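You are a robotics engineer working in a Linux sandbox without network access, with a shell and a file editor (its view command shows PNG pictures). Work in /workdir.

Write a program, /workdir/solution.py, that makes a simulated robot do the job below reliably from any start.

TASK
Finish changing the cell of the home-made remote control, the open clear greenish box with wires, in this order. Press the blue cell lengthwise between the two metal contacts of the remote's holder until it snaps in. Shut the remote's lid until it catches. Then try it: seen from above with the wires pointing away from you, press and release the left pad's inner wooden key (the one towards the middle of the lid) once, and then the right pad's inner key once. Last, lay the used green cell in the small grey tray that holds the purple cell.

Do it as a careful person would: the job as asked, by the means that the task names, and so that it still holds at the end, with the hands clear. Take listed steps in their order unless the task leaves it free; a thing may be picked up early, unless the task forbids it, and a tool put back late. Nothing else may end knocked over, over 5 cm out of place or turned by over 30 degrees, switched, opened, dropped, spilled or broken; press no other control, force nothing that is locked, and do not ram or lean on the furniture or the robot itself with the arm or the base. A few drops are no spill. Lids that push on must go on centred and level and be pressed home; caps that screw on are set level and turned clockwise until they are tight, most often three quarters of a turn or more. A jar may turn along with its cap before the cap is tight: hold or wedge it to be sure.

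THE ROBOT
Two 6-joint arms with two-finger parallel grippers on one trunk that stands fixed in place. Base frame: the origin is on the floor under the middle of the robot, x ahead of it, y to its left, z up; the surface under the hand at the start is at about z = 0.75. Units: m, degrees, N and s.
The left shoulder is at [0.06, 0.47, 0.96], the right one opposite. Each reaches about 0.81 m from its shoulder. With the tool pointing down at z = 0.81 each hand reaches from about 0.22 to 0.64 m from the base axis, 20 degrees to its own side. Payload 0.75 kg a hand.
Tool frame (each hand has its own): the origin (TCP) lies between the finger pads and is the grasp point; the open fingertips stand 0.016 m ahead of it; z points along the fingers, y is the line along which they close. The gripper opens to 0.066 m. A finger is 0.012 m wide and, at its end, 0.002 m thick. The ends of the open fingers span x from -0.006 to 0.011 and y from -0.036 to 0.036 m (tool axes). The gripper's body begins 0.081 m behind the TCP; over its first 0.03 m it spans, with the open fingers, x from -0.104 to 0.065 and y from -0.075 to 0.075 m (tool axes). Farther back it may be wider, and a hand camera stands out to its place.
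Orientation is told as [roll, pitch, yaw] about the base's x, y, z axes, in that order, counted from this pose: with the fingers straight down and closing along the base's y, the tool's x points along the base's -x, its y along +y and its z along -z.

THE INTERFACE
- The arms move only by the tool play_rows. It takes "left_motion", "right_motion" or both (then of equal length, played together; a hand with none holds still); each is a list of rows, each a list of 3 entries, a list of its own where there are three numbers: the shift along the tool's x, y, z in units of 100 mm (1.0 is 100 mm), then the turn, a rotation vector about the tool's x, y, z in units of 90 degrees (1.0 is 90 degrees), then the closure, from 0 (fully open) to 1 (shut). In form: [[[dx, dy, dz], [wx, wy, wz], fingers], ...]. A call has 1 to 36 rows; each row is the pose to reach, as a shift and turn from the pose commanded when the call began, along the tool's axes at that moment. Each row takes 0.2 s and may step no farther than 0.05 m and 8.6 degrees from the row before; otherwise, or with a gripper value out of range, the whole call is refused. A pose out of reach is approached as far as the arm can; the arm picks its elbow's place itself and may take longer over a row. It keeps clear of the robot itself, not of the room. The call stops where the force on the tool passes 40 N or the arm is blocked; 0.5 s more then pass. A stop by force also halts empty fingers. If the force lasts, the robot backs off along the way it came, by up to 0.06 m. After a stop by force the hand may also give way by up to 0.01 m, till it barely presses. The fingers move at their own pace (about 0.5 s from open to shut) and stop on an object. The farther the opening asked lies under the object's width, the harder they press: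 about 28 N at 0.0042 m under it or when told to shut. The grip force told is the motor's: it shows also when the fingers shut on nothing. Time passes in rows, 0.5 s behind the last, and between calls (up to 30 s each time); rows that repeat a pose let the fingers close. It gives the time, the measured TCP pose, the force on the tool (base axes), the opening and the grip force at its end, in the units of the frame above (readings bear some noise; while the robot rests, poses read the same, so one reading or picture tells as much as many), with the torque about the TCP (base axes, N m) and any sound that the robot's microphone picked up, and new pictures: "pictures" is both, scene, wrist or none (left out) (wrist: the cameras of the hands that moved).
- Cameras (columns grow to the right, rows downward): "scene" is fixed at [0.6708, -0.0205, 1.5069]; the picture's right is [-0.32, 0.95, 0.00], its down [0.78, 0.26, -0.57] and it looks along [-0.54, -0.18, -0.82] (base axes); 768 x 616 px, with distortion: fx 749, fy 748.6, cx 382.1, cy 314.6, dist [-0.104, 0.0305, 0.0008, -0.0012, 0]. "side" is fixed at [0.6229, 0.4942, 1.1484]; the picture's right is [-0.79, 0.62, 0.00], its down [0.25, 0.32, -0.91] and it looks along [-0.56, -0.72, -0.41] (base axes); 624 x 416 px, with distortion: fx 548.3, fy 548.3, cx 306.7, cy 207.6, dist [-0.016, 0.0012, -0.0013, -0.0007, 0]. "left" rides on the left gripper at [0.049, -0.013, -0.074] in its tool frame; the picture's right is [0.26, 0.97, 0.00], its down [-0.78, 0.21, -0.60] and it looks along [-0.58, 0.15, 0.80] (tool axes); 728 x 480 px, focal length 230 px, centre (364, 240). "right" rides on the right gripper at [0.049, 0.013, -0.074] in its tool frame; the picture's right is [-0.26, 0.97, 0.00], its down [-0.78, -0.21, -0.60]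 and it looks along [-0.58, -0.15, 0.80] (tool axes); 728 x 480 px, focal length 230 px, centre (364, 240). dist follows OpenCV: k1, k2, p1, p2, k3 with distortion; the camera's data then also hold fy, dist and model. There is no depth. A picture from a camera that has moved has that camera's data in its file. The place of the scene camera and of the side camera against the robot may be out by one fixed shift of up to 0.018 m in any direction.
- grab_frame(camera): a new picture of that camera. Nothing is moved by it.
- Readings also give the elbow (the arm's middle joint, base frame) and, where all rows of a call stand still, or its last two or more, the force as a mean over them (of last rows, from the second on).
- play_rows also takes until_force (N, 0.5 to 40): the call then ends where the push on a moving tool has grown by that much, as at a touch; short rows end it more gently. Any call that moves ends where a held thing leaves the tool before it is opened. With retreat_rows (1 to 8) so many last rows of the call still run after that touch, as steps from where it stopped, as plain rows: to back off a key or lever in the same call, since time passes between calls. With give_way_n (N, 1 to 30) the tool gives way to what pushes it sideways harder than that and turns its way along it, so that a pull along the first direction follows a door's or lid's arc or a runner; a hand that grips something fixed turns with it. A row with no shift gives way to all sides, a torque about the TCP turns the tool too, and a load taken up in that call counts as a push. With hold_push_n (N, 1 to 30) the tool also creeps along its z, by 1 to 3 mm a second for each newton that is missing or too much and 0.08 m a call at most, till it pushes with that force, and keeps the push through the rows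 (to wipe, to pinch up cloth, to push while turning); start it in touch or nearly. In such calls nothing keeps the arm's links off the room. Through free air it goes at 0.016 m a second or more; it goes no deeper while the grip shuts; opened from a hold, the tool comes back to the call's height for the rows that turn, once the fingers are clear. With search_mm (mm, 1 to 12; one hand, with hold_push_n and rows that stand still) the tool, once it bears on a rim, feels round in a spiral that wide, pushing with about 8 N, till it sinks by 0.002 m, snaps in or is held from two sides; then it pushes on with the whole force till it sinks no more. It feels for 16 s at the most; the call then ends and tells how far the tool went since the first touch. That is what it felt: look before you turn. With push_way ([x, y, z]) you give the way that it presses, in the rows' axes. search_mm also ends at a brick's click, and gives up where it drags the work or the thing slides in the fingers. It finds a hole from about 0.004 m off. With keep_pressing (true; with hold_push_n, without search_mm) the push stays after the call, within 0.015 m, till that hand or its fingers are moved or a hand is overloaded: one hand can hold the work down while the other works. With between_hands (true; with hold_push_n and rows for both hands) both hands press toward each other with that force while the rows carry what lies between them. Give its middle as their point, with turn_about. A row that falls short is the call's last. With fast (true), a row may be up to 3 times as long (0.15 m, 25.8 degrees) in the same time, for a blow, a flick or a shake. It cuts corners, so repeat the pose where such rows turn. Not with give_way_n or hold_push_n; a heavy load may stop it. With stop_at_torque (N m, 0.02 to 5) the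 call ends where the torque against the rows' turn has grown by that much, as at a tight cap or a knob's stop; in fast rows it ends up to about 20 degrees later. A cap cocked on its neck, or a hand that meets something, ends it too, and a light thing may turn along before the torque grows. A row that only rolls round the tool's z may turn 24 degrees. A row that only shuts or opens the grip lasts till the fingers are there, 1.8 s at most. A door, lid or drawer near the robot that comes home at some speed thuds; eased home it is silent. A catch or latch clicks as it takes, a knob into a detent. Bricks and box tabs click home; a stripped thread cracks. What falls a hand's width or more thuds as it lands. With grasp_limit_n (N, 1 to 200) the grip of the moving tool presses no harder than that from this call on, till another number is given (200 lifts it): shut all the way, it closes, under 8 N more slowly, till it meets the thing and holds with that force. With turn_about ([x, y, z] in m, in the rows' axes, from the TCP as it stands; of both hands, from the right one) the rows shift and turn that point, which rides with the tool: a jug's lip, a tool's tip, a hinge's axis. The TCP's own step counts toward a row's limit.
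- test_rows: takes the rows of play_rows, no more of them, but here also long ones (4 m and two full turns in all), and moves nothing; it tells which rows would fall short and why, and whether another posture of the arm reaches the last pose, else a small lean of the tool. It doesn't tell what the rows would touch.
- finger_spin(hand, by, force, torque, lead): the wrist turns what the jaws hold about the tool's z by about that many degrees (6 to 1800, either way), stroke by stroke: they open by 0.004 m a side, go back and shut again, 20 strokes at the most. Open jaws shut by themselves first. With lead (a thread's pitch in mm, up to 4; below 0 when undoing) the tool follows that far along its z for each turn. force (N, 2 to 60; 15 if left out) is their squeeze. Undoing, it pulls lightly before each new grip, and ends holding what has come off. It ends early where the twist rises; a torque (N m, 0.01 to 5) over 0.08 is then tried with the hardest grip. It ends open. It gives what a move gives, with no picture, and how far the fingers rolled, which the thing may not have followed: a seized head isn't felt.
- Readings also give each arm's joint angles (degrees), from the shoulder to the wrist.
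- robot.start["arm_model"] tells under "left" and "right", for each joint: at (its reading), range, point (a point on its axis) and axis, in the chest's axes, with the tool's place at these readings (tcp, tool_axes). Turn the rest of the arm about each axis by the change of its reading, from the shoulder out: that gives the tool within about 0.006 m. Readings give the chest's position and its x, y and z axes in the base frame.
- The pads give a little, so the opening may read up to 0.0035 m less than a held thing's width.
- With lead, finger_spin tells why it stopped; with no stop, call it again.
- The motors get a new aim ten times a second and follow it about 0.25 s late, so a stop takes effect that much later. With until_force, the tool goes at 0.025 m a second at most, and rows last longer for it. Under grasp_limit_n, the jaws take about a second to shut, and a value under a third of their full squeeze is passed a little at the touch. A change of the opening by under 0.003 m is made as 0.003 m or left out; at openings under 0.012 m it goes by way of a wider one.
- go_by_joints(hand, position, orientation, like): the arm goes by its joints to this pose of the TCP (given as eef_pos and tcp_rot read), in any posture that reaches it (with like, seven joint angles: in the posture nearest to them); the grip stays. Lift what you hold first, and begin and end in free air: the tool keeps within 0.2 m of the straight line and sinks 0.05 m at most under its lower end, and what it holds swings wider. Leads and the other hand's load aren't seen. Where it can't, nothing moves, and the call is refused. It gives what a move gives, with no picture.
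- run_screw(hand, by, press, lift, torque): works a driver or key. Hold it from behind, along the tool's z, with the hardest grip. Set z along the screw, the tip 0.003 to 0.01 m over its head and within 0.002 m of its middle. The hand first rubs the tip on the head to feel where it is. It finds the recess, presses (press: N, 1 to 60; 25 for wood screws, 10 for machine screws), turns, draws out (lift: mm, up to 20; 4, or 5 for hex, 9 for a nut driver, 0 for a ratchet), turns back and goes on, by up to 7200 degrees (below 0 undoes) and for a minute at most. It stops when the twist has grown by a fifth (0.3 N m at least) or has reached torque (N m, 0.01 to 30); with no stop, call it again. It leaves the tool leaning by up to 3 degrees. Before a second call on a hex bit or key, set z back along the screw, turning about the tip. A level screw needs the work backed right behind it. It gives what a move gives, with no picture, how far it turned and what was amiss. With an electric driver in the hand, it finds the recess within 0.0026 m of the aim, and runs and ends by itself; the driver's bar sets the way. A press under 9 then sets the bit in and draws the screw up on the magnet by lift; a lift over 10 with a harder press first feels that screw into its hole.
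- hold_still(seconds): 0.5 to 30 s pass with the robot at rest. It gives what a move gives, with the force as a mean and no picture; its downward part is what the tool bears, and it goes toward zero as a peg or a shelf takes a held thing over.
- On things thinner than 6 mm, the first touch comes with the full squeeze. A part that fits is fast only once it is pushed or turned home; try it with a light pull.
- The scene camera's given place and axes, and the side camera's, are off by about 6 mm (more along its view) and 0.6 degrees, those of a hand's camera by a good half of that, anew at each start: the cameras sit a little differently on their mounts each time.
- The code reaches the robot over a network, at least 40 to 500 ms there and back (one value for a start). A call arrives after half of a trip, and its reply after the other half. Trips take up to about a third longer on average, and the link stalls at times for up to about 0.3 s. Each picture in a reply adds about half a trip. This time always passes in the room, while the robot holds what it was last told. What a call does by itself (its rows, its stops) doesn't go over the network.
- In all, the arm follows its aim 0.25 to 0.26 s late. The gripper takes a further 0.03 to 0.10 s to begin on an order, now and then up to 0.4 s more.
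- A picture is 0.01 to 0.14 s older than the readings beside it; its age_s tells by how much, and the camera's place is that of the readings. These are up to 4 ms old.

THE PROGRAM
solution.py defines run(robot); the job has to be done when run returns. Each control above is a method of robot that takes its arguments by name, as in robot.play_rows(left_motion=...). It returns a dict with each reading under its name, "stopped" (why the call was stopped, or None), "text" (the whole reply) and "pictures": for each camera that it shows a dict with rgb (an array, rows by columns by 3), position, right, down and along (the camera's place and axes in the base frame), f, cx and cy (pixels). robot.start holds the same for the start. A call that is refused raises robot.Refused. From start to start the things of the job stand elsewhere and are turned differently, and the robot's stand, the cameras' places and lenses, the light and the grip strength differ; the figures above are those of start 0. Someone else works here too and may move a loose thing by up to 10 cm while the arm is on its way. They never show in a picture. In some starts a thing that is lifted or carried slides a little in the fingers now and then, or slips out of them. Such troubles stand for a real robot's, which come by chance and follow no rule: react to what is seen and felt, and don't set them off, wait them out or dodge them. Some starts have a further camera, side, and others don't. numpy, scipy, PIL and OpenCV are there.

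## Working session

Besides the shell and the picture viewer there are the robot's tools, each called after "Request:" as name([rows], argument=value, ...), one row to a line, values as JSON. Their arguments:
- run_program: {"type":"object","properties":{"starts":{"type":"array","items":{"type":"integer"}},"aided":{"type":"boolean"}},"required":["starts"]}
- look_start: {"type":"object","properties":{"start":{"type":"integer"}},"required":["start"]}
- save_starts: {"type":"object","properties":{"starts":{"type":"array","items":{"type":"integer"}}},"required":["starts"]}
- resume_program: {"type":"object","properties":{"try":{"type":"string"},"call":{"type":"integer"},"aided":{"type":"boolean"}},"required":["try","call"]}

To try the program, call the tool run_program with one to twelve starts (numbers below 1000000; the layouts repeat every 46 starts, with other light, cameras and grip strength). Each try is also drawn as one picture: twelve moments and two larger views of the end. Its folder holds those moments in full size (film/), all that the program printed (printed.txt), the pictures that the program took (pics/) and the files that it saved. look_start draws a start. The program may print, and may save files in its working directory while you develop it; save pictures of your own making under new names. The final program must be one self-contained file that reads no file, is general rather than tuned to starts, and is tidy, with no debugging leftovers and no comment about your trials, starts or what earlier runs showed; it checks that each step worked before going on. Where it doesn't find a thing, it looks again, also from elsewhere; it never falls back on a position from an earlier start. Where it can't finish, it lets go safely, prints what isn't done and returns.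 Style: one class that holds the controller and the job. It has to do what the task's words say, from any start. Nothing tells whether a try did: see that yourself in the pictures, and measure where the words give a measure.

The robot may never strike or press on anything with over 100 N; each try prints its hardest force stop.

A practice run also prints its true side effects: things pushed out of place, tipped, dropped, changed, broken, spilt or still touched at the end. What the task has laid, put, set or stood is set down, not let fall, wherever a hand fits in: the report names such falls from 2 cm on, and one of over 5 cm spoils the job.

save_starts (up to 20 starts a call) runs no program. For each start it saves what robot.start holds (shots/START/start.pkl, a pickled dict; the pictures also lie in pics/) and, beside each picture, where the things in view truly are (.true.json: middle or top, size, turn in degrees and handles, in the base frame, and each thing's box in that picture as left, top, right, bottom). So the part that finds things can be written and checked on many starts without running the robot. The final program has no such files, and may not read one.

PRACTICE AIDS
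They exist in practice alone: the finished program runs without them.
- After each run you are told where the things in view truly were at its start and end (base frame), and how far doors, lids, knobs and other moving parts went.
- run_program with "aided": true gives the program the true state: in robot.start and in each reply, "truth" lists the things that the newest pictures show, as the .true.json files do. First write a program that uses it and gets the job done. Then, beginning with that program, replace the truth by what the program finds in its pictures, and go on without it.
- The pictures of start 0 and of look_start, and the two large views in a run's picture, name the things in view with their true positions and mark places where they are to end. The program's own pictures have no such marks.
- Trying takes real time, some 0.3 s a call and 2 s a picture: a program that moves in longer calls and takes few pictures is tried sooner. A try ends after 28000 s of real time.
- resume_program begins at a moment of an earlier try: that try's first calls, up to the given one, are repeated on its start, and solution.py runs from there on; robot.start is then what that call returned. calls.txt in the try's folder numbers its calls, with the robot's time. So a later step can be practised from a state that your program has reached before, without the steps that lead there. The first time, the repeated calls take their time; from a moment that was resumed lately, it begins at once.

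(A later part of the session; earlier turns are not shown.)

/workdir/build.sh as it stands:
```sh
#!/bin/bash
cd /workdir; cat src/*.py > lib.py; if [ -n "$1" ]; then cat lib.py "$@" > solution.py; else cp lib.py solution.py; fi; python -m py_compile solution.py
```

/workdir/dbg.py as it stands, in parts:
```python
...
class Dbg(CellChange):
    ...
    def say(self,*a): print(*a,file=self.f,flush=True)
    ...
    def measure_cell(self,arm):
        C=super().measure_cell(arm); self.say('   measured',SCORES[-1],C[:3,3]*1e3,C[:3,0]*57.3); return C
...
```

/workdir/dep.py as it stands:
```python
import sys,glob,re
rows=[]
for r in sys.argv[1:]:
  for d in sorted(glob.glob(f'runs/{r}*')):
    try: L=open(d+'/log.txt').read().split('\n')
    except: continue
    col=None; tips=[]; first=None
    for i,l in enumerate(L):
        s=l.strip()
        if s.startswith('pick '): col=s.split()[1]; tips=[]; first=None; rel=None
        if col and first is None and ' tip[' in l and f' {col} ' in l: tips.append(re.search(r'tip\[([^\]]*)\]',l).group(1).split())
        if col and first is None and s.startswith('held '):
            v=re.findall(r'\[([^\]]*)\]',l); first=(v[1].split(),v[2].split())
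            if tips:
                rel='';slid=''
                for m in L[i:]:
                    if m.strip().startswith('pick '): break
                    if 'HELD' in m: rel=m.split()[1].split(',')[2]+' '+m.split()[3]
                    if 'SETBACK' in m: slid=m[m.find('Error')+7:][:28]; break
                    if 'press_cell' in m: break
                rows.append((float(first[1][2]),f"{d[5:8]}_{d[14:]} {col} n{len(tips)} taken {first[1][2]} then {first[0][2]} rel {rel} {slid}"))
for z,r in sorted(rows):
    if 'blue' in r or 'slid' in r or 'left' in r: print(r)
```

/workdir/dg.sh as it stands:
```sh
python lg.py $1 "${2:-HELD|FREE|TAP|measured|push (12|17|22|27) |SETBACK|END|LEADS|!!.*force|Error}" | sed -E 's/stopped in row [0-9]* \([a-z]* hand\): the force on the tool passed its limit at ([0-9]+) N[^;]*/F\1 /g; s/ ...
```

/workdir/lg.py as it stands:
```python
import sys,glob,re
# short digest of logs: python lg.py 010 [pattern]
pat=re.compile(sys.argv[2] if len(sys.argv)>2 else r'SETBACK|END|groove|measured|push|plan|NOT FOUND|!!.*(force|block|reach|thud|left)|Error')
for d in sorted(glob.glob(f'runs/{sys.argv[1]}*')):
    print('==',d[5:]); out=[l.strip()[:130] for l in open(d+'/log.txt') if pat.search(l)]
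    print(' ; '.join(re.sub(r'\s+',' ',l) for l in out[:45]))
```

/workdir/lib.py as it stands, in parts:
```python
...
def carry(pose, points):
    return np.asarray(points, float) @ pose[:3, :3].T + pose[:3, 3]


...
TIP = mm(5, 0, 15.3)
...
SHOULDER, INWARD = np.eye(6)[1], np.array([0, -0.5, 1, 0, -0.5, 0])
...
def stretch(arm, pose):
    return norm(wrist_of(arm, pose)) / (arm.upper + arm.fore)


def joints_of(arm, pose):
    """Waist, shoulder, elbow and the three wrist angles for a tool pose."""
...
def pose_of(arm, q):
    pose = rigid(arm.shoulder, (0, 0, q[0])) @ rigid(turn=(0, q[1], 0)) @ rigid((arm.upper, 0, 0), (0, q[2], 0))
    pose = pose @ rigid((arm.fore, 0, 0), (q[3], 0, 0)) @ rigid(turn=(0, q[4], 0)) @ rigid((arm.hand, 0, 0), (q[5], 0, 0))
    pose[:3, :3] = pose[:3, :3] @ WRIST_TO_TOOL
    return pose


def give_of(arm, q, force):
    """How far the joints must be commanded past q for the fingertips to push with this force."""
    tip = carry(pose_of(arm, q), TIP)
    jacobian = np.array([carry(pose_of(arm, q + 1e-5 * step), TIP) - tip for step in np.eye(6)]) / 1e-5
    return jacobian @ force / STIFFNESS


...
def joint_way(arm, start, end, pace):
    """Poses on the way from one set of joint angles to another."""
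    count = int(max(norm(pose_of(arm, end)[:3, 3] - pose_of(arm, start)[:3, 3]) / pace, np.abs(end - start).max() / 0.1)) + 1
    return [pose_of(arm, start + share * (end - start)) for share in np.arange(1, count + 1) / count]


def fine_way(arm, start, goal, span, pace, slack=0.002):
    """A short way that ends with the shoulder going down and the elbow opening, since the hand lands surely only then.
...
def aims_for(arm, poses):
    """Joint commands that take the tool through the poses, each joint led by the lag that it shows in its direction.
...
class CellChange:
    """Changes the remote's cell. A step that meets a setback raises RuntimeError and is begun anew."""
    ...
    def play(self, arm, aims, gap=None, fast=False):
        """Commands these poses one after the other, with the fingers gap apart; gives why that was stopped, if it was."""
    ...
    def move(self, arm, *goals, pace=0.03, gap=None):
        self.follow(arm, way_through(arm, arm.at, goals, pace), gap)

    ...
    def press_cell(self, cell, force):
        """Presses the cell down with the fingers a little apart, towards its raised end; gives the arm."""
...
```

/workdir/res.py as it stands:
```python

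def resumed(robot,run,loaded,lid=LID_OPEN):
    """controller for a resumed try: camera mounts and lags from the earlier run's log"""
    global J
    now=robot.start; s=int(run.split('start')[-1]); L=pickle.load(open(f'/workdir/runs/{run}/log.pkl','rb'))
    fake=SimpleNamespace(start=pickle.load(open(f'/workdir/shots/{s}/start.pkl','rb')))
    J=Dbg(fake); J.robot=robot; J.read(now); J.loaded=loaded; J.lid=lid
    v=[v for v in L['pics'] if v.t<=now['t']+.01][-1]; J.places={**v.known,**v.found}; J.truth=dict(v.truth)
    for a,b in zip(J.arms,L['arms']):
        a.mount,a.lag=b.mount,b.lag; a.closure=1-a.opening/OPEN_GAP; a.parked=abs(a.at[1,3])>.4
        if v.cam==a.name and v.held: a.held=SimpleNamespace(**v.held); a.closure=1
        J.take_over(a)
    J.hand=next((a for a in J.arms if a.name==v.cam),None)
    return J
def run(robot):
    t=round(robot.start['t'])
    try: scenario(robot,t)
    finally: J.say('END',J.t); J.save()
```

```bash
cd /workdir; ./dg.sh 058 'TAP' 200 | grep -v '^==' | tr '\n' '|'; echo; python ins.py 058; python dep.py 058 | cut -c1-90; grep -n "" runs/058_start71/log.txt | sed -n 14,125p | cut -c1-180
```

```text
TAP [2, 0] L31 F22 gap29 ; TAP [2, 0] L27 F22 gap26|TAP [2, 0] L20 F21 gap29 ; TAP [2, 0] L20 F18 gap29|TAP [2, 0] L23 F28 gap29 ; TAP [2, 0] L20 F24 gap29|TAP [2, 0] L21 F25 gap29 ; TAP [2, 0] L20 F21 gap29|TAP [2, 0] L28 F20 gap29 ; TAP [2, 0] L25 F22 gap29||TAP [2, 0] L17 F16 gap29 ; TAP [2, 0] L18 F15 gap29|TAP [2, 0] L18 F22 gap29 ; TAP [2, 0] L21 F21 gap29|TAP [2, 0] L25 F25 gap25 ; TAP [2, 0] L28 F23 gap25|TAP [2, 0] L20 F23 gap29 ; TAP [2, 0] L29 F20 gap29|
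058_62 n4 met +1.1,1.1,20.7 tip12 T2.3,20 rel -0.0,0.9,17.9 -1d tip11 T0.9,17 L15 s-1 o9 p-12 r0 ok z15 t-1
058_67 n4 met +2.9,1.3,22.2 tip15 T2.6,22 rel 1.7,1.0,18.4 -1d tip12 T1.2,18 L12 s1 o-1 p-8 r10 ok z14 t3
058_69 n3 met +0.5,-0.9,16.6 tip10 T0.3,19 rel -0.4,-1.0,18.4 -1d tip13 T-0.7,21 L6 s-1 o0 p0 r0 ok z15 t-3
058_71 n4 met -0.4,-0.4,25.7 tip19 T2.5,26 rel 0.2,-4.7,20.2 1d tip14 T2.0,20 L21 s-1 o2 p23 r0 BAD z13 t12
10 all; 6 low
058_73 blue n4 taken -5.2 then -6. rel  
058_74 blue n4 taken -5.2 then -7.9 rel  
058_71 blue n4 taken -5. then -6.5 rel  
058_66 blue n4 taken -4.9 then -5.8 rel  
058_70 blue n5 taken -4.9 then -5.3 rel 16.9 tip12 
058_62 blue n5 taken -4.8 then -5.2 rel  
058_71 blue n5 taken -4.7 then -4.6 rel 20.2 tip14 the blue cell lies askew on 
058_67 blue n4 taken -4.6 then -5. rel 18.4 tip12 
058_73 blue n4 taken -4.6 then -5. rel 16.5 tip11 
058_75 blue n4 taken -4.6 then -5. rel  
058_69 blue n5 taken -4.1 then -5.2 rel 18.4 tip13 
058_74 blue n4 taken -3.5 then -4.5 rel 14.3 tip10 
058_75 blue n4 taken -3.5 then -3.5 rel 15.4 tip12 
058_66 blue n4 taken -3.4 then -3.6 rel 16.2 tip11 
058_72 blue n4 taken -3.1 then -3.9 rel 16.6 tip11 
058_69 blue n6 taken -3. then -5.6 rel  
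058_67 blue n5 taken -2.6 then -2.7 rel  
058_62 blue n4 taken -2.5 then -2.3 rel 17.9 tip11 
14:   7 right blue [0.0, 0.89] 0.1s d[22.5 -5.6  0.8] tip[ -7.7  19.9 100.2]
15:find_plus_end right t=35/34
16:     groove 7 axis [0. 1.] -0.29
17:     move right 40.2 15 err [-0.6 -0.4  5.4] str 0.566 lean 0
18:pick blue t=40/40
19:   plan right total 0.0 here 0.0 side 1.0 off 0 pitch 0 roll 0
20:   9 right blue [1.0] 0.1s d[-0.3  0.2  1.1] tip[-1.6  1.4 95.8]
21:   10 right blue [1.0] 0.0s d[-0.2 -0.6  0. ] tip[-1.9  1.4 47.4]
22:   11 right blue [0.85] 0.1s d[-0.3 -0.6  0.8] tip[-0.8 -0.3 15.5]
23:   12 right blue [0.81] 0.0s d[-0.2 -0.5  0.9] tip[-1.7  1.2 -5. ]
24:     held 13 [0.89] 0.0124 [ 2.4  0.1 -6.5] 2.0 taken [ 1.7  0.  -5. ] -0.1
25:set_down right t=54/53
26:     move right 60.8 4 err [-0.6 -2.4 -3. ] str 0.910 lean 2
27: let_go right 0.023 t=63/60
28:     move right 66.3 3 err [-1.1 -2.9 -8.1] str 0.910 lean 2
29:     move right 68.2 5 err [-0.8 -1.9 -4.5] str 0.917 lean 3
30:pick blue t=68/64
31:   plan left total 3.1 here 1.1 side -1.0 off 2 pitch 23 roll 0
32:     move right 74.8 17 err [-1.2 -0.2  7.1] str 0.566 lean 0
33:   16 left blue [1.0] 0.0s d[-0.7 -2.4 -0.7] tip[-10.1   2.5  96.8]
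34:   17 left blue [1.0] 0.0s d[-2.5 -2.9 -0.5] tip[ 0.7  2.1 46.7]
35:   18 left blue [1.0] 0.0s d[-3.3 -1.2 -0.4] tip[ 2.4  4.1 18.3]
36:   19 left blue [0.89] 0.0s d[-2.1 -0.8 -0.6] tip[ 3.2  3.  -2.4]
37:   20 left blue [0.95] 0.0s d[-1.2 -0.6 -0.3] tip[ 1.3  0.9 -4.5]
38:     move left 90.7 4 err [ 1.1  2.8 -7.7] str 0.769 lean 20
39:     held 21 [1.0] 0.0124 [-0.7 -0.4 -4.6] 22.0 taken [-0.5 -0.  -4.7] 22.4
40:insert left t=91/82
41: lower left remote t=91/82
42:     move left 92.0 1 err [-0.5  2.6 -6.5] str 0.770 lean 19
43:     move left 98.9 6 err [-1.4  2.1 -4.4] str 0.893 lean 35
44:   25 left remote [0.01, 0.79] 2.5s d[-14.6 -11.1  -2.3] tip[ 0.8 15.  39.5] cell[-0.5 14.7 43.4] [ 1.5 14.7] true[ 2.6 15.  44. ] lid 120 rc [565  44] -57
45:     move left 104.1 1 err [-0.8  0.5 -5.6] str 0.892 lean 36
46:   26 left remote [0.67] 0.1s d[-0.3 -1.5  1.2] tip[ 0.5 -2.5 32.3] cell[-0.8 -2.8 36.4] [ 0.8 13.7] true[ 2.  -2.5 36. ] lid 120 rc [565  44] -57
47:   27 left remote [0.6] 0.4s d[ 0.6 -0.2  2. ] tip[  4.  -22.5  27.9] cell[  2.7 -22.6  31.9] [ 0.1 13.1] true[  4.7 -22.1  32. ] lid 120 rc [565  44] -57
48:   28 left remote [0.59] 0.1s d[-0.2 -0.5  0.2] tip[  6.1 -21.   23.7] cell[  4.9 -21.2  27.7] [ 0.  12.7] true[  7.2 -20.2  27. ] lid 120 rc [565  44] -57
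49:   29 left remote [0.57] 0.3s d[-0.4  0.1 -0.1] tip[  7.5 -22.1  18.3] cell[  6.9 -22.2  22. ] [-0.1 12.9] true[  8.3 -22.1  22. ] lid 120 rc [565  44] -57
50:     move left 110.7 3 err [0.9 1.1 1.1] str 0.911 lean 32
51:   30 left remote [0.58] 0.2s d[ 0.5  0.4 -0. ] tip[  4.7 -21.1  19.6] cell[  4.  -21.2  23.3] [-0.1 11.6] true[  5.8 -20.5  23. ] lid 120 rc [565  44] -57
52:   HELD-3.5 4.1,1.1,23.3 12d tip17 T5.8,23
53:     move left 112.5 3 err [ 1.3  0.9 -0.7] str 0.914 lean 30
54:   31 left remote [0.59] 0.1s d[ 0.8  0.2 -0.2] tip[  2.  -20.5  18. ] cell[  1.3 -20.6  21.8] [-0.2 10. ] true[  3.6 -20.2  22. ] lid 120 rc [565  44] -57
55:   HELD-3.5 1.5,1.7,21.7 10d tip15 T3.6,22
56:     move left 114.3 3 err [ 0.  -0.4  2.1] str 0.919 lean 29
57:   32 left remote [0.61] 0.1s d[1.  0.7 0.7] tip[  0.8 -22.6  22. ] cell[  0.2 -22.7  25.7] [-0.7  8.6] true[  2.5 -21.9  26. ] lid 120 rc [565  44] -57
58:   HELD-3.5 0.4,-0.4,25.7 8d tip19 T2.5,26
59:     move left 116.7 6 err [-0.5 -1.3  2.8] str 0.959 lean 21
60:   33 left remote [0.64] 0.1s d[2.8 2.3 1. ] tip[  0.1 -26.9  16.5] cell[ -0.6 -27.1  20.9] [-1.8 -1. ] true[  2.  -26.3  20. ] lid 120 rc [565  44] -57
61:   HELD-2.5 0.2,-4.7,20.2 1d tip14 T2.0,20
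62: leave_in_remote left t=117/123
63:     move left 120.1 4 err [-1.9  0.5 -3.6] str 0.953 lean 21
64:   34 left remote [0.67] 0.1s d[-4.  -1.3 -5.8] tip[ -6.  -24.2  23.1] lid 122 rc [560  42] -56
65:   FREE True -0.3
66:     move left 124.8 3 err [ 1.3 -0.6  6.7] str 0.945 lean 27
67:   35 left remote [0.68] 0.1s d[ 4.1 -0.5  4.3] tip[  5.5 -25.4  60.6] lid 122 rc [560  42] -56
68:   35 left blue [0.93] 0.0s d[ 3.7  0.1 -0.5] tip[ 9.6 -6.7 43.1]
69:   cell_in [ -0.9 -23.5  16.4] [57.1 -1.3  4.1] true [ -0.1 -21.6  15. ] 18
70:   36 left remote [0.79] 0.1s d[-2.2  2.1 -4.8] tip[ 5.5 25.5 61.2] lid 122 rc [560  42] -56
71:   measured 0.93 [  0.2 -22.9  13.4] [55.9 -3.2 12.1]
72:SETBACK 126.6 RuntimeError('the blue cell lies askew on the holder')
73:recover t=127/134
74:inspect remote t=129/134
75:   37 left remote [0.78] 0.1s d[ 5.9  6.3 -1.2] tip[-16.    5.1 104.6] lid 122 rc [560  42] -56
76:uncover_cell t=130/137
77: inspect blue t=130/137
78:   38 left blue [0.96] 0.0s d[ 5.7  5.9 -3.6] tip[ 4.7  5.2 88.8]
79:find_plus_end left t=135/140
80:     groove 38 axis [ 0.4 -0.9] 0.06
81:   39 left blue [0.93] 0.0s d[ 0.6  1.1 -1.6] tip[-8.7  5.3 90. ]
82:     groove 39 axis [ 0.5 -0.9] 0.08
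83:pick blue t=138/143
84:   plan left total 4.1 here 3.0 side -1.0 off 2 pitch 23 roll 5
85: inspect remote t=138/143
86:     move left 140.8 6 err [1.1 0.4 4.1] str 0.948 lean 24
87:   40 left remote [0.79] 0.1s d[ 0.3  1.  -1.1] tip[-16.4  15.2 108.7] lid 122 rc [560  42] -56
88:   41 left remote [0.06, 0.76] 1.7s d[ -5.5 -10.4   6.5] tip[  1.6 -15.5  48.8] lid 122 rc [560  42] -56
89:   41 left blue [0.28, 0.11] 0.1s d[-6.7 -8.6  3.1] tip[ 5.   3.6 34. ]
90:   cell_in [  0.2 -23.1  15.1] [56.9 -2.1  6.6] true [ -0.1 -21.6  15. ] 18
91:   42 left remote [0.82] 0.1s d[-0.7  3.5 -4.1] tip[ 7.9 26.  62. ] lid 122 rc [560  42] -56
92:   measured 0.92 [  0.3 -22.9  13.5] [56.  -3.2 11.6]
93:   43 left remote [0.72] 0.1s d[ 2.1  3.4 -1.6] tip[-15.6 -21.9 111.1] lid 122 rc [560  42] -56
94:     move left 154.0 7 err [ 2.4 -1.2  4.4] str 0.894 lean 32
95:   44 left remote [0.7] 0.1s d[-5.7 -4.2 -1.2] tip[ -4.4 -12.5  64.7] lid 122 rc [560  42] -56
96:   45 left remote [0.64] 0.1s d[-3.3 -3.   0.2] tip[ -0.6 -17.1  29.3] lid 122 rc [560  42] -56
97:     move left 158.0 3 err [ 1.7 -1.1  7.3] str 0.907 lean 32
98:   46 left remote [0.58] 0.2s d[ 0.9 -4.6  0. ] tip[  1.2 -19.4  18.2] lid 122 rc [563  39] -56
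99:     move left 159.6 2 err [ 3.4 -0.6  7.1] str 0.912 lean 32
100:   47 left remote [0.57] 0.3s d[ 2.2 -4.  -0. ] tip[  1.1 -19.4  18.1] lid 122 rc [565  35] -56
101:     move left 161.2 2 err [ 3.6 -0.9  7.2] str 0.916 lean 33
102:   48 left remote [0.57] 0.1s d[ 2.8 -4.6 -0. ] tip[  1.1 -19.5  18.1] lid 123 rc [568  31] -57
103:     move left 162.8 2 err [ 3.1 -0.5  7.1] str 0.922 lean 33
104:   49 left remote [0.57] 0.2s d[ 2.2 -4.4 -0.1] tip[  1.  -19.5  18.2] lid 123 rc [570  27] -56
105:     move left 164.3 2 err [ 3.7 -1.3  7.4] str 0.927 lean 34
106:   50 left remote [0.57] 0.1s d[ 2.9 -4.8  0.2] tip[  1.  -19.5  18.2] lid 123 rc [573  22] -56
107:     move left 165.9 2 err [ 3.8 -0.7  7.3] str 0.932 lean 35
108:   51 left remote [0.56] 0.2s d[ 3.3 -4.3  0.1] tip[  1.  -19.5  18.2] lid 123 rc [576  18] -56
109:  !! 167.7 None {'heard': 'snap'}
110:SETBACK 169.5 RuntimeError('the blue cell has left the fingers')
111:recover t=170/187
112:inspect remote t=172/188
113:     move left 175.8 12 err [-1.6 -0.6  9. ] str 0.566 lean 0
114:   53 right remote [0.02, 0.79] 4.6s d[12.9 16.1  0.8] tip[ 18.2 -17.7  99.2] lid 124 rc [579  18] -57
115:uncover_cell t=181/198
116: inspect blue t=181/198
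117:     move right 188.0 20 err [-1.5 -0.6  5.8] str 0.566 lean 0
118:     move left 193.9 23 err [-1.5  0.6 -7.1] str 0.948 lean 30
119:   54 left blue [0.03, 0.89] 0.1s d[ 19.3  -3.1 -15.8] tip[-18.9  -2.2  94. ]
120:find_plus_end left t=194/204
121:     groove 54 axis [ 0.5 -0.9] 0.06
122:     move left 195.4 1 err [ 1.   0.4 -6.1] str 0.944 lean 30
123:   55 left blue [0.87] 0.1s d[ 1.6 -0.5 -3.5] tip[-20.6   7.8 102.2]
124:     groove 55 axis [ 0.5 -0.9] 0.08
125:     move left 203.6 15 err [-1.3  0.5  7. ] str 0.566 lean 0
```

```bash
cd /workdir; for r in 058_start71 055_start63 048_start52 045_start16 048_start49; do t=$(grep -m1 "SETBACK.*askew" runs/$r/log.txt | awk '{print $2}'); echo $r $t $(grep -B1 -m1 "SETBACK.*askew" runs/$r/log.txt | head -1) $(awk -v t=$t '$2>t-0.01 && $2<t+0.6' runs/$r/calls.txt | tr '\n' ';'); done
cat > x25.py <<'E'

def scenario(robot,t):
    s=int(os.getcwd().split('start')[-1])
    J=resumed(robot,{71:'058',63:'055',52:'048',16:'045',49:'048'}[s]+f'_start{s}',True); arm=J.hand; J.moving='blue'
    for force in (15,22,30,None):
        if 'snap' in J.heard: break
        cell=J.measure_cell(arm)
        if force: arm=J.press_cell(cell,force)
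    print(*[l[:100] for l in open('log.txt') if 'measured' in l or 'push' in l or '!!' in l])
E
./build.sh dbg.py res.py x25.py
```

```text
058_start71 126.6 measured 0.93 [ 0.2 -22.9 13.4] [55.9 -3.2 12.1] 91 126.6 s play_rows;92 126.8 s grab_frame;
055_start63 94.4 measured 0.98 [ -0. -22.3 14.3] [ 55.8 0.6 -13. ] 69 94.4 s play_rows;70 94.6 s grab_frame;
048_start52 152.1 measured 0.97 [ -0.2 -21.7 15.2] [55.8 -0.5 13.2] 110 152.1 s play_rows;111 152.2 s grab_frame;
045_start16 156.2 measured 0.95 [ -0.6 -22.4 13.4] [55.6 -2.3 13.8] 108 156.2 s play_rows;109 156.3 s grab_frame;
048_start49 86.4 measured 0.95 [ -1. -22.6 14.8] [ 55.8 -0. -12.9] 66 86.4 s play_rows;67 86.5 s grab_frame;
```

Request:
save_starts(starts=[71,52,49])

```text
shots/71: start.pkl, pics/000_scene.true.json, pics/000_right.true.json, pics/000_left.true.json, pics/000_side.true.json
shots/52: start.pkl, pics/000_scene.true.json, pics/000_right.true.json, pics/000_left.true.json, pics/000_side.true.json
shots/49: start.pkl, pics/000_scene.true.json, pics/000_right.true.json, pics/000_left.true.json, pics/000_side.true.json
```

Request:
resume_program(try="058_start71", call=92, aided=true)

```text
start 71: the program ran to its end; ended at 146 s after 16 calls; force stops 0; side effects: none; picture: runs/060_start71/film.png
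truly, at the start (base frame, m): remote control middle [0.565, 0.044, 0.76], turned -57.0 degrees; remote control lid middle [0.513, 0.012, 0.792], turned to 120.2 degrees (shut 0.0, open 125.0); left pad inner key middle [0.497, 0.022, 0.795], slid to -0.0 (shut 0.0, open 0.002); right pad inner key middle [0.519, -0.012, 0.797], slid to -0.0 (shut 0.0, open 0.002); lithium cell middle [0.296, 0.055, 0.757], turned 142.0 degrees; cell tray top [0.39, 0.1, 0.753], turned -90.0 degrees; lithium cell middle [0.35, -0.17, 0.757], turned -90.0 degrees; right pad forward key middle [0.52, -0.027, 0.809], slid to -0.0 (shut 0.0, open 0.002); craft stick offcut middle [0.425, 0.302, 0.751], turned 10.0 degrees; left pad forward key middle [0.484, 0.03, 0.808], slid to -0.0 (shut 0.0, open 0.002); craft stick middle [0.49, 0.266, 0.751], turned -82.0 degrees; craft stick middle [0.497, 0.212, 0.751], turned -80.0 degrees; craft stick middle [0.504, 0.239, 0.751], turned -87.0 degrees; craft stick middle [0.49, 0.185, 0.751], turned -87.0 degrees; right pad outer key middle [0.532, -0.033, 0.796], slid to -0.0 (shut 0.0, open 0.002); left pad outer key middle [0.482, 0.045, 0.797], slid to -0.0 (shut 0.0, open 0.002)
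truly, at the end (base frame, m): remote control middle [0.561, 0.042, 0.76], turned -56.0 degrees; remote control lid middle [0.509, 0.007, 0.791], turned to 122.9 degrees (shut 0.0, open 125.0); left pad inner key middle [0.492, 0.018, 0.794], slid to -0.0 (shut 0.0, open 0.002); right pad inner key middle [0.514, -0.016, 0.795], slid to -0.0 (shut 0.0, open 0.002); lithium cell middle [0.296, 0.055, 0.757], turned 142.0 degrees; cell tray top [0.39, 0.1, 0.753], turned -90.0 degrees; lithium cell middle [0.543, 0.029, 0.759], turned -58.0 degrees; right pad inner switch plunger middle [0.579, 0.027, 0.764], slid to -0.0 (shut 0.0, open 0.001); right pad reverse key middle [0.527, -0.022, 0.784], slid to -0.0 (shut 0.0, open 0.002); left pad inner switch plunger middle [0.555, 0.06, 0.764], slid to -0.0 (shut 0.0, open 0.001); right pad outer key middle [0.529, -0.037, 0.795], slid to -0.0 (shut 0.0, open 0.002); right pad forward key middle [0.515, -0.031, 0.807], slid to -0.0 (shut 0.0, open 0.002); left pad reverse switch plunger middle [0.537, 0.064, 0.764], slid to -0.0 (shut 0.0, open 0.001); left pad reverse key middle [0.49, 0.033, 0.783], slid to -0.0 (shut 0.0, open 0.002); left pad forward switch plunger middle [0.559, 0.079, 0.764], slid to -0.0 (shut 0.0, open 0.001); left pad forward key middle [0.478, 0.024, 0.806], slid to -0.0 (shut 0.0, open 0.002)
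truly, parts that move: remote control lid turns from 0 (shut) to 125 (open) degrees: 120.2 at the start, 120.2 to 122.9 on the way, 122.9 at the end; left pad inner key slides from 0 (shut) to 2 (open) mm: -0 at the start, -0 to -0 on the way, -0 at the end; right pad inner key slides from 0 (shut) to 2 (open) mm: -0 at the start, -0 to -0 on the way, -0 at the end; right pad forward key slides from 0 (shut) to 2 (open) mm: -0 at the start, -0 to -0 on the way, -0 at the end; left pad forward key slides from 0 (shut) to 2 (open) mm: -0 at the start, -0 to -0 on the way, -0 at the end; right pad outer key slides from 0 (shut) to 2 (open) mm: -0 at the start, -0 to -0 on the way, -0 at the end; left pad outer key slides from 0 (shut) to 2 (open) mm: -0 at the start, -0 to -0 on the way, -0 at the end; right pad reverse key slides from 0 (shut) to 2 (open) mm: -0 at the start, -0 to -0 on the way, -0 at the end
  !! 126.8 None {'taken': ''}
    measured 0.93 [  0.6 -22.9  13.3] [56.1 -3.2 11.4]
   !! 145.7 None {'heard': 'snap'}
    push 15 'snap' lean 28
```

Request:
resume_program(try="055_start63", call=70, aided=true)

```text
start 63: the program ran to its end; ended at 152 s after 46 calls; force stops 1, the hardest at 40 N; side effects: cell blue tipped; picture: runs/061_start63/film.png
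truly, at the start (base frame, m): remote control middle [0.428, 0.038, 0.76], turned 9.0 degrees; remote control lid middle [0.436, -0.023, 0.792], turned to 120.2 degrees (shut 0.0, open 125.0); left pad inner key middle [0.42, -0.033, 0.795], slid to -0.0 (shut 0.0, open 0.002); right pad inner key middle [0.46, -0.028, 0.797], slid to -0.0 (shut 0.0, open 0.002); lithium cell middle [0.28, 0.076, 0.757], turned 19.0 degrees; cell tray top [0.34, 0.15, 0.753], turned -90.0 degrees; lithium cell middle [0.364, 0.15, 0.761], turned -89.0 degrees; cell tray middle [0.34, 0.15, 0.757], turned -90.0 degrees; far small motor middle [0.426, 0.131, 0.758], turned -173.0 degrees; far small motor flag middle [0.426, 0.126, 0.758], turned to 0.0 degrees (shut 0.0, open 360.0); left pad forward key middle [0.408, -0.042, 0.808], slid to -0.0 (shut 0.0, open 0.002); far gear motor middle [0.444, 0.143, 0.755], turned 179.0 degrees; left pad outer key middle [0.392, -0.038, 0.797], slid to -0.0 (shut 0.0, open 0.002); green and black wire middle [0.444, 0.151, 0.754]; blue and red wire middle [0.444, 0.154, 0.754]; green and black wire middle [0.456, 0.188, 0.754]
truly, at the end (base frame, m): remote control middle [0.422, 0.046, 0.76], turned 7.0 degrees; remote control lid middle [0.429, -0.016, 0.791], turned to 122.8 degrees (shut 0.0, open 125.0); left pad inner key middle [0.412, -0.026, 0.794], slid to -0.0 (shut 0.0, open 0.002); right pad inner key middle [0.452, -0.022, 0.795], slid to -0.0 (shut 0.0, open 0.002); lithium cell middle [0.28, 0.076, 0.757], turned 19.0 degrees; cell tray top [0.34, 0.15, 0.753], turned -90.0 degrees; lithium cell middle [0.425, 0.024, 0.764], turned 9.0 degrees; right pad inner switch plunger middle [0.443, 0.055, 0.764], slid to -0.0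 (shut 0.0, open 0.001); right pad forward switch plunger middle [0.454, 0.071, 0.764], slid to -0.0 (shut 0.0, open 0.001); left pad reverse key middle [0.397, -0.02, 0.783], slid to -0.0 (shut 0.0, open 0.002); right pad reverse switch plunger middle [0.457, 0.043, 0.764], slid to -0.0 (shut 0.0, open 0.001); far small motor flag middle [0.426, 0.126, 0.758], turned to 0.0 degrees (shut 0.0, open 360.0); far small motor middle [0.426, 0.131, 0.758], turned -173.0 degrees; left pad outer key middle [0.385, -0.03, 0.795], slid to -0.0 (shut 0.0, open 0.002); left pad forward key middle [0.4, -0.035, 0.806], slid to -0.0 (shut 0.0, open 0.002); far gear motor flag middle [0.444, 0.12, 0.755], turned to -0.0 degrees (shut 0.0, open 360.0)
truly, parts that move: remote control lid turns from 0 (shut) to 125 (open) degrees: 120.2 at the start, 120.2 to 122.8 on the way, 122.8 at the end; left pad inner key slides from 0 (shut) to 2 (open) mm: -0 at the start, -0 to -0 on the way, -0 at the end; right pad inner key slides from 0 (shut) to 2 (open) mm: -0 at the start, -0 to -0 on the way, -0 at the end; far small motor flag turns from 0 (shut) to 360 (open) degrees: 0 at the start, 0 to 0 on the way, 0 at the end; left pad forward key slides from 0 (shut) to 2 (open) mm: -0 at the start, -0 to -0 on the way, -0 at the end; left pad outer key slides from 0 (shut) to 2 (open) mm: -0 at the start, -0 to -0 on the way, -0 at the end; left pad reverse key slides from 0 (shut) to 2 (open) mm: -0 at the start, -0 to -0 on the way, -0 at the end; right pad forward key slides from 0 (shut) to 2 (open) mm: -0 at the start, -0 to -0 on the way, -0 at the end
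  !! 94.6 None {'taken': ''}
    measured 0.97 [ -0.  -22.3  14. ] [-56.2  -0.8  11.1]
    push 15 '' lean 10
    measured 0.95 [ -0.1 -22.4  13.9] [-56.2  -2.2  10.8]
    push 22 '' lean 10
    measured 0.93 [ -0.2 -22.4  13.7] [-56.2  -2.4  10.7]
   !! 144.6 stopped in row 9 (right hand): the force on the tool passed its limit at 40 N (the readin    push 30 '' lean 7
    measured 0.97 [ -0.1 -22.3  13.9] [-55.8  -2.   12.9]
```

Request:
resume_program(try="048_start52", call=111, aided=true)

```text
start 52: the program ran to its end; ended at 202 s after 44 calls; force stops 1, the hardest at 40 N; side effects: cell blue tipped; picture: runs/062_start52/film.png
truly, at the start (base frame, m): remote control middle [0.567, 0.044, 0.76], turned -4.0 degrees; remote control lid middle [0.562, -0.017, 0.792], turned to 120.2 degrees (shut 0.0, open 125.0); left pad inner key middle [0.544, -0.024, 0.795], slid to -0.0 (shut 0.0, open 0.002); right pad inner key middle [0.584, -0.027, 0.797], slid to -0.0 (shut 0.0, open 0.002); lithium cell middle [0.299, 0.008, 0.757], turned -3.0 degrees; cell tray top [0.39, 0.1, 0.753], turned -90.0 degrees; lithium cell middle [0.35, -0.17, 0.757], turned -90.0 degrees; lithium cell middle [0.414, 0.1, 0.761], turned -89.0 degrees; cell tray middle [0.39, 0.1, 0.757], turned -90.0 degrees; left pad forward key middle [0.53, -0.03, 0.808], slid to -0.0 (shut 0.0, open 0.002); left pad outer key middle [0.516, -0.022, 0.797], slid to -0.0 (shut 0.0, open 0.002); craft stick middle [0.49, 0.185, 0.751], turned -87.0 degrees; craft stick middle [0.497, 0.212, 0.751], turned -80.0 degrees; craft stick offcut middle [0.425, 0.302, 0.751], turned 10.0 degrees; craft stick middle [0.504, 0.239, 0.751], turned -87.0 degrees; craft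 stick middle [0.49, 0.266, 0.751], turned -82.0 degrees
truly, at the end (base frame, m): remote control middle [0.561, 0.052, 0.76], turned -8.0 degrees; remote control lid middle [0.552, -0.009, 0.791], turned to 122.2 degrees (shut 0.0, open 125.0); left pad inner key middle [0.533, -0.015, 0.794], slid to -0.0 (shut 0.0, open 0.002); right pad inner key middle [0.573, -0.021, 0.796], slid to -0.0 (shut 0.0, open 0.002); lithium cell middle [0.299, 0.008, 0.757], turned -3.0 degrees; cell tray top [0.39, 0.1, 0.753], turned -90.0 degrees; right pad inner switch plunger middle [0.583, 0.056, 0.764], slid to -0.0 (shut 0.0, open 0.001); lithium cell middle [0.558, 0.031, 0.764], turned -8.0 degrees; far small motor flag middle [0.585, 0.13, 0.758], turned to -0.0 degrees (shut 0.0, open 360.0); far small motor middle [0.586, 0.135, 0.758], turned 175.0 degrees; right pad forward switch plunger middle [0.598, 0.068, 0.764], slid to -0.0 (shut 0.0, open 0.001); right pad reverse switch plunger middle [0.593, 0.041, 0.764], slid to -0.0 (shut 0.0, open 0.001); far gear motor flag middle [0.601, 0.12, 0.755], turned to -0.0 degrees (shut 0.0, open 360.0); right pad outer switch plunger middle [0.604, 0.053, 0.764], slid to -0.0 (shut 0.0, open 0.001); left pad reverse key middle [0.52, -0.006, 0.784], slid to -0.0 (shut 0.0, open 0.002); far gear motor middle [0.606, 0.142, 0.755], turned 167.0 degrees
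truly, parts that move: remote control lid turns from 0 (shut) to 125 (open) degrees: 120.2 at the start, 120.2 to 122.2 on the way, 122.2 at the end; left pad inner key slides from 0 (shut) to 2 (open) mm: -0 at the start, -0 to -0 on the way, -0 at the end; right pad inner key slides from 0 (shut) to 2 (open) mm: -0 at the start, -0 to -0 on the way, -0 at the end; left pad forward key slides from 0 (shut) to 2 (open) mm: -0 at the start, -0 to -0 on the way, -0 at the end; left pad outer key slides from 0 (shut) to 2 (open) mm: -0 at the start, -0 to -0 on the way, -0 at the end; left pad reverse key slides from 0 (shut) to 2 (open) mm: -0 at the start, -0 to -0 on the way, -0 at the end; right pad forward key slides from 0 (shut) to 2 (open) mm: -0 at the start, -0 to -0 on the way, -0 at the end; right pad outer key slides from 0 (shut) to 2 (open) mm: -0 at the start, -0 to -0 on the way, -0 at the end
  !! 152.2 None {'taken': ''}
    measured 0.95 [ -0.1 -21.7  15.2] [-55.7   0.5 -13.4]
    push 15 '' lean 29
    measured 0.97 [ -0.1 -21.7  14.8] [-55.9   0.4 -12.6]
    push 22 '' lean 29
    measured 0.95 [ -0.1 -21.3  14.7] [-55.9   0.2 -12.5]
   !! 196.3 stopped in row 10 (left hand): the force on the tool passed its limit at 40 N (the readin    push 30 '' lean 29
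    measured 0.96 [ -0.2 -21.8  14.8] [-55.9   0.3 -12.6]
```

Request:
resume_program(try="048_start49", call=67, aided=true)

```text
start 49: the program ran to its end; ended at 116 s after 25 calls; force stops 0; side effects: none; picture: runs/063_start49/film.png
truly, at the start (base frame, m): remote control middle [0.568, 0.149, 0.762], turned 6.0 degrees; remote control lid middle [0.574, 0.085, 0.789], turned to 122.0 degrees (shut 0.0, open 125.0); left pad inner key middle [0.557, 0.076, 0.792], slid to -0.0 (shut 0.0, open 0.002); right pad inner key middle [0.597, 0.079, 0.793], slid to -0.0 (shut 0.0, open 0.002); lithium cell middle [0.308, 0.162, 0.757], turned -49.0 degrees; cell tray top [0.39, 0.2, 0.753], turned -90.0 degrees; lithium cell middle [0.35, -0.07, 0.757], turned -90.0 degrees; lithium cell middle [0.414, 0.2, 0.761], turned -89.0 degrees; cell tray middle [0.39, 0.2, 0.757], turned -90.0 degrees; craft stick middle [0.49, 0.285, 0.751], turned -87.0 degrees; craft stick middle [0.497, 0.312, 0.751], turned -80.0 degrees; craft stick offcut middle [0.425, 0.402, 0.751], turned 10.0 degrees; craft stick middle [0.504, 0.339, 0.751], turned -87.0 degrees; left pad outer key middle [0.529, 0.072, 0.793], slid to -0.0 (shut 0.0, open 0.002); craft stick middle [0.49, 0.366, 0.751], turned -82.0 degrees; far small motor middle [0.554, 0.255, 0.758], turned -169.0 degrees
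truly, at the end (base frame, m): remote control middle [0.562, 0.151, 0.762], turned 1.0 degrees; remote control lid middle [0.563, 0.086, 0.79], turned to 123.5 degrees (shut 0.0, open 125.0); left pad inner key middle [0.545, 0.078, 0.792], slid to -0.0 (shut 0.0, open 0.002); right pad inner key middle [0.586, 0.078, 0.793], slid to -0.0 (shut 0.0, open 0.002); lithium cell middle [0.308, 0.162, 0.757], turned -49.0 degrees; cell tray top [0.39, 0.2, 0.753], turned -90.0 degrees; lithium cell middle [0.563, 0.129, 0.76], turned 3.0 degrees; left pad reverse switch plunger middle [0.53, 0.142, 0.766], slid to -0.0 (shut 0.0, open 0.001); left pad inner switch plunger middle [0.544, 0.155, 0.766], slid to -0.0 (shut 0.0, open 0.001); left pad reverse key middle [0.531, 0.085, 0.782], slid to -0.0 (shut 0.0, open 0.002); left pad outer switch plunger middle [0.518, 0.156, 0.766], slid to -0.0 (shut 0.0, open 0.001); left pad forward switch plunger middle [0.53, 0.169, 0.767], slid to -0.0 (shut 0.0, open 0.001); left pad forward key middle [0.532, 0.069, 0.803], slid to -0.0 (shut 0.0, open 0.002); left pad outer key middle [0.517, 0.077, 0.793], slid to -0.0 (shut 0.0, open 0.002); right pad reverse key middle [0.597, 0.086, 0.782], slid to -0.0 (shut 0.0, open 0.002); right pad forward key middle [0.599, 0.07, 0.804], slid to -0.0 (shut 0.0, open 0.002)
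truly, parts that move: remote control lid turns from 0 (shut) to 125 (open) degrees: 122 at the start, 122 to 123.5 on the way, 123.5 at the end; left pad inner key slides from 0 (shut) to 2 (open) mm: -0 at the start, -0 to -0 on the way, -0 at the end; right pad inner key slides from 0 (shut) to 2 (open) mm: -0 at the start, -0 to -0 on the way, -0 at the end; left pad outer key slides from 0 (shut) to 2 (open) mm: -0 at the start, -0 to -0 on the way, -0 at the end; left pad forward key slides from 0 (shut) to 2 (open) mm: -0 at the start, -0 to -0 on the way, -0 at the end; far small motor flag turns from 0 (shut) to 360 (open) degrees: -0 at the start, -0 to -0 on the way, -0 at the end; left pad reverse key slides from 0 (shut) to 2 (open) mm: -0 at the start, -0 to -0 on the way, -0 at the end; right pad forward key slides from 0 (shut) to 2 (open) mm: -0 at the start, -0 to -0 on the way, -0 at the end
  !! 86.5 None {'taken': ''}
    measured 0.93 [ -1.1 -22.6  14.8] [ 55.9  -0.  -12.8]
    push 15 '' lean 12
    measured 0.95 [ -0.9 -22.7  13.6] [ 56.3   1.5 -10.5]
   !! 116.0 None {'heard': 'snap'}
    push 22 'snap' lean 8
```

```bash
cd /workdir; cat > x25.py <<'E'

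def push(self, arm, contact, force):
    down = fine_way(arm, arm.at, contact, stretch(arm, arm.at), 0.004)
    bottom = joints_of(arm, down[-1])
    back = joint_way(arm, bottom, joints_of(arm, arm.at) - 0.02 * SHOULDER, 0.008)
    aims, turn = aims_for(arm, down + back)[0], len(aims_for(arm, down)[0])
    give = give_of(arm, bottom, -force * self.places['remote'][:3, 2])
    shove = give_of(arm, bottom, self.shove * self.places['remote'][:3, 0])
    self.say('shove mm',(carry(pose_of(arm,bottom+shove),TIP)-carry(pose_of(arm,bottom),TIP))*1e3)
    aims[turn:turn] = [aims[turn - 1] + share * give + side*shove for share,side in ((0.25,0), (0.5,0), (0.75,0), (1,0.3), (1,0.6), (1,1),(1,1),(1,1), (0.5,0.3))]
    earlier = len(self.heard)
    if self.play(arm, [pose_of(arm, q) for q in aims + aims[-1:]]):
        self.move(arm, back[-1], pace=0.008)
    return self.heard[earlier:]
CellChange.push=push
def scenario(robot,t):
    s=int(os.getcwd().split('start')[-1])
    J=resumed(robot,{71:'058',63:'055',52:'048',16:'045',49:'048'}[s]+f'_start{s}',True); arm=J.hand; J.moving='blue'
    for force,shove in ((15,12),(22,20),(12,25),(None,0)):
        if 'snap' in J.heard: break
        cell=J.measure_cell(arm); J.shove=-shove*np.sign(cell[2,0]*cell[0,0])
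        if force: arm=J.press_cell(cell,force)
    print(*[l[:100] for l in open('log.txt') if 'measured' in l or 'push' in l or '!!' in l or 'shove' in l])
E
./build.sh dbg.py res.py x25.py
```

```text
(no output)
```

Request:
resume_program(try="055_start63", call=70, aided=true)

```text
start 63: the program ran to its end; ended at 133 s after 30 calls; force stops 1, the hardest at 40 N; side effects: none; picture: runs/064_start63/film.png
truly, at the start (base frame, m): remote control middle [0.428, 0.038, 0.76], turned 9.0 degrees; remote control lid middle [0.436, -0.023, 0.792], turned to 120.2 degrees (shut 0.0, open 125.0); left pad inner key middle [0.42, -0.033, 0.795], slid to -0.0 (shut 0.0, open 0.002); right pad inner key middle [0.46, -0.028, 0.797], slid to -0.0 (shut 0.0, open 0.002); lithium cell middle [0.28, 0.076, 0.757], turned 19.0 degrees; cell tray top [0.34, 0.15, 0.753], turned -90.0 degrees; lithium cell middle [0.364, 0.15, 0.761], turned -89.0 degrees; cell tray middle [0.34, 0.15, 0.757], turned -90.0 degrees; far small motor middle [0.426, 0.131, 0.758], turned -173.0 degrees; far small motor flag middle [0.426, 0.126, 0.758], turned to 0.0 degrees (shut 0.0, open 360.0); left pad forward key middle [0.408, -0.042, 0.808], slid to -0.0 (shut 0.0, open 0.002); far gear motor middle [0.444, 0.143, 0.755], turned 179.0 degrees; left pad outer key middle [0.392, -0.038, 0.797], slid to -0.0 (shut 0.0, open 0.002); green and black wire middle [0.444, 0.151, 0.754]; blue and red wire middle [0.444, 0.154, 0.754]; green and black wire middle [0.456, 0.188, 0.754]
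truly, at the end (base frame, m): remote control middle [0.421, 0.034, 0.76], turned 8.0 degrees; remote control lid middle [0.429, -0.028, 0.791], turned to 122.9 degrees (shut 0.0, open 125.0); left pad inner key middle [0.412, -0.038, 0.794], slid to -0.0 (shut 0.0, open 0.002); right pad inner key middle [0.452, -0.034, 0.795], slid to -0.0 (shut 0.0, open 0.002); lithium cell middle [0.28, 0.076, 0.757], turned 19.0 degrees; cell tray top [0.34, 0.15, 0.753], turned -90.0 degrees; left pad reverse key middle [0.397, -0.033, 0.783], slid to -0.0 (shut 0.0, open 0.002); lithium cell middle [0.424, 0.012, 0.759], turned 8.0 degrees; left pad outer key middle [0.385, -0.043, 0.795], slid to -0.0 (shut 0.0, open 0.002); left pad forward key middle [0.4, -0.048, 0.806], slid to -0.0 (shut 0.0, open 0.002); right pad inner switch plunger middle [0.442, 0.043, 0.764], slid to -0.0 (shut 0.0, open 0.001); right pad reverse switch plunger middle [0.456, 0.031, 0.764], slid to -0.0 (shut 0.0, open 0.001); right pad reverse key middle [0.463, -0.025, 0.784], slid to -0.0 (shut 0.0, open 0.002); right pad forward switch plunger middle [0.453, 0.059, 0.764], slid to -0.0 (shut 0.0, open 0.001); right pad outer switch plunger middle [0.463, 0.045, 0.764], slid to -0.0 (shut 0.0, open 0.001); right pad forward key middle [0.466, -0.04, 0.807], slid to -0.0 (shut 0.0, open 0.002)
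truly, parts that move: remote control lid turns from 0 (shut) to 125 (open) degrees: 120.2 at the start, 120.2 to 122.9 on the way, 122.9 at the end; left pad inner key slides from 0 (shut) to 2 (open) mm: -0 at the start, -0 to -0 on the way, -0 at the end; right pad inner key slides from 0 (shut) to 2 (open) mm: -0 at the start, -0 to -0 on the way, -0 at the end; far small motor flag turns from 0 (shut) to 360 (open) degrees: 0 at the start, 0 to 0 on the way, -0 at the end; left pad forward key slides from 0 (shut) to 2 (open) mm: -0 at the start, -0 to -0 on the way, -0 at the end; left pad outer key slides from 0 (shut) to 2 (open) mm: -0 at the start, -0 to -0 on the way, -0 at the end; right pad inner switch plunger slides from 0 (shut) to 1 (open) mm: -0 at the start, -0 to -0 on the way, -0 at the end; right pad forward switch plunger slides from 0 (shut) to 1 (open) mm: -0 at the start, -0 to -0 on the way, -0 at the end
  !! 94.6 None {'taken': ''}
    measured 0.95 [ -0.1 -22.3  13.9] [-56.3  -0.6  10.7]
 shove mm [16.  -5.3  5.9]
    push 15 '' lean 10
    measured 0.91 [ -0.  -21.9  13.9] [-55.8  -0.2  13. ]
 shove mm [26.5 -9.2  9.6]
   !! 129.6 stopped in row 11 (right hand): the force on the tool passed its limit at 40 N (the readi    push 22 'snap' lean 10
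```

Request:
resume_program(try="048_start52", call=111, aided=true)

```text
start 52: the program ran to its end; ended at 201 s after 43 calls; force stops 0; side effects: none; picture: runs/065_start52/film.png
truly, at the start (base frame, m): remote control middle [0.567, 0.044, 0.76], turned -4.0 degrees; remote control lid middle [0.562, -0.017, 0.792], turned to 120.2 degrees (shut 0.0, open 125.0); left pad inner key middle [0.544, -0.024, 0.795], slid to -0.0 (shut 0.0, open 0.002); right pad inner key middle [0.584, -0.027, 0.797], slid to -0.0 (shut 0.0, open 0.002); lithium cell middle [0.299, 0.008, 0.757], turned -3.0 degrees; cell tray top [0.39, 0.1, 0.753], turned -90.0 degrees; lithium cell middle [0.35, -0.17, 0.757], turned -90.0 degrees; lithium cell middle [0.414, 0.1, 0.761], turned -89.0 degrees; cell tray middle [0.39, 0.1, 0.757], turned -90.0 degrees; left pad forward key middle [0.53, -0.03, 0.808], slid to -0.0 (shut 0.0, open 0.002); left pad outer key middle [0.516, -0.022, 0.797], slid to -0.0 (shut 0.0, open 0.002); craft stick middle [0.49, 0.185, 0.751], turned -87.0 degrees; craft stick middle [0.497, 0.212, 0.751], turned -80.0 degrees; craft stick offcut middle [0.425, 0.302, 0.751], turned 10.0 degrees; craft stick middle [0.504, 0.239, 0.751], turned -87.0 degrees; craft stick middle [0.49, 0.266, 0.751], turned -82.0 degrees
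truly, at the end (base frame, m): remote control middle [0.562, 0.045, 0.76], turned -6.0 degrees; remote control lid middle [0.554, -0.017, 0.791], turned to 123.1 degrees (shut 0.0, open 125.0); left pad inner key middle [0.536, -0.023, 0.794], slid to -0.0 (shut 0.0, open 0.002); right pad inner key middle [0.576, -0.028, 0.795], slid to -0.0 (shut 0.0, open 0.002); lithium cell middle [0.299, 0.008, 0.757], turned -3.0 degrees; cell tray top [0.39, 0.1, 0.753], turned -90.0 degrees; right pad reverse switch plunger middle [0.595, 0.034, 0.764], slid to -0.0 (shut 0.0, open 0.001); right pad inner switch plunger middle [0.584, 0.049, 0.764], slid to -0.0 (shut 0.0, open 0.001); lithium cell middle [0.559, 0.023, 0.759], turned -5.0 degrees; right pad outer switch plunger middle [0.605, 0.047, 0.764], slid to -0.0 (shut 0.0, open 0.001); right pad reverse key middle [0.589, -0.022, 0.784], slid to -0.0 (shut 0.0, open 0.002); right pad forward switch plunger middle [0.598, 0.062, 0.764], slid to -0.0 (shut 0.0, open 0.001); right pad outer key middle [0.601, -0.03, 0.795], slid to -0.0 (shut 0.0, open 0.002); right pad forward key middle [0.588, -0.037, 0.807], slid to -0.0 (shut 0.0, open 0.002); left pad reverse key middle [0.523, -0.015, 0.783], slid to -0.0 (shut 0.0, open 0.002); left pad forward key middle [0.522, -0.03, 0.806], slid to -0.0 (shut 0.0, open 0.002)
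truly, parts that move: remote control lid turns from 0 (shut) to 125 (open) degrees: 120.2 at the start, 120.2 to 123.1 on the way, 123.1 at the end; left pad inner key slides from 0 (shut) to 2 (open) mm: -0 at the start, -0 to -0 on the way, -0 at the end; right pad inner key slides from 0 (shut) to 2 (open) mm: -0 at the start, -0 to -0 on the way, -0 at the end; left pad forward key slides from 0 (shut) to 2 (open) mm: -0 at the start, -0 to -0 on the way, -0 at the end; left pad outer key slides from 0 (shut) to 2 (open) mm: -0 at the start, -0 to -0 on the way, -0 at the end; right pad inner switch plunger slides from 0 (shut) to 1 (open) mm: -0 at the start, -0 to -0 on the way, -0 at the end; far small motor flag turns from 0 (shut) to 360 (open) degrees: -0 at the start, -0 to -0 on the way, -0 at the end; right pad forward switch plunger slides from 0 (shut) to 1 (open) mm: -0 at the start, -0 to -0 on the way, -0 at the end
  !! 152.2 None {'taken': ''}
    measured 0.96 [ -0.1 -21.8  15.1] [-55.8   0.5 -13. ]
 shove mm [-12.7  -7.   -7.6]
    push 15 '' lean 29
    measured 0.95 [ -0.1 -21.6  14.8] [-56.    0.4 -12.3]
 shove mm [-22.4 -12.1 -12.5]
    push 22 '' lean 27
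    measured 0.9 [ -0.2 -21.5  12.5] [-57.1  -1.   -4.8]
 shove mm [-27.2 -15.3 -15.3]
   !! 200.8 None {'heard': 'snap'}
    push 12 'snap' lean 30
```

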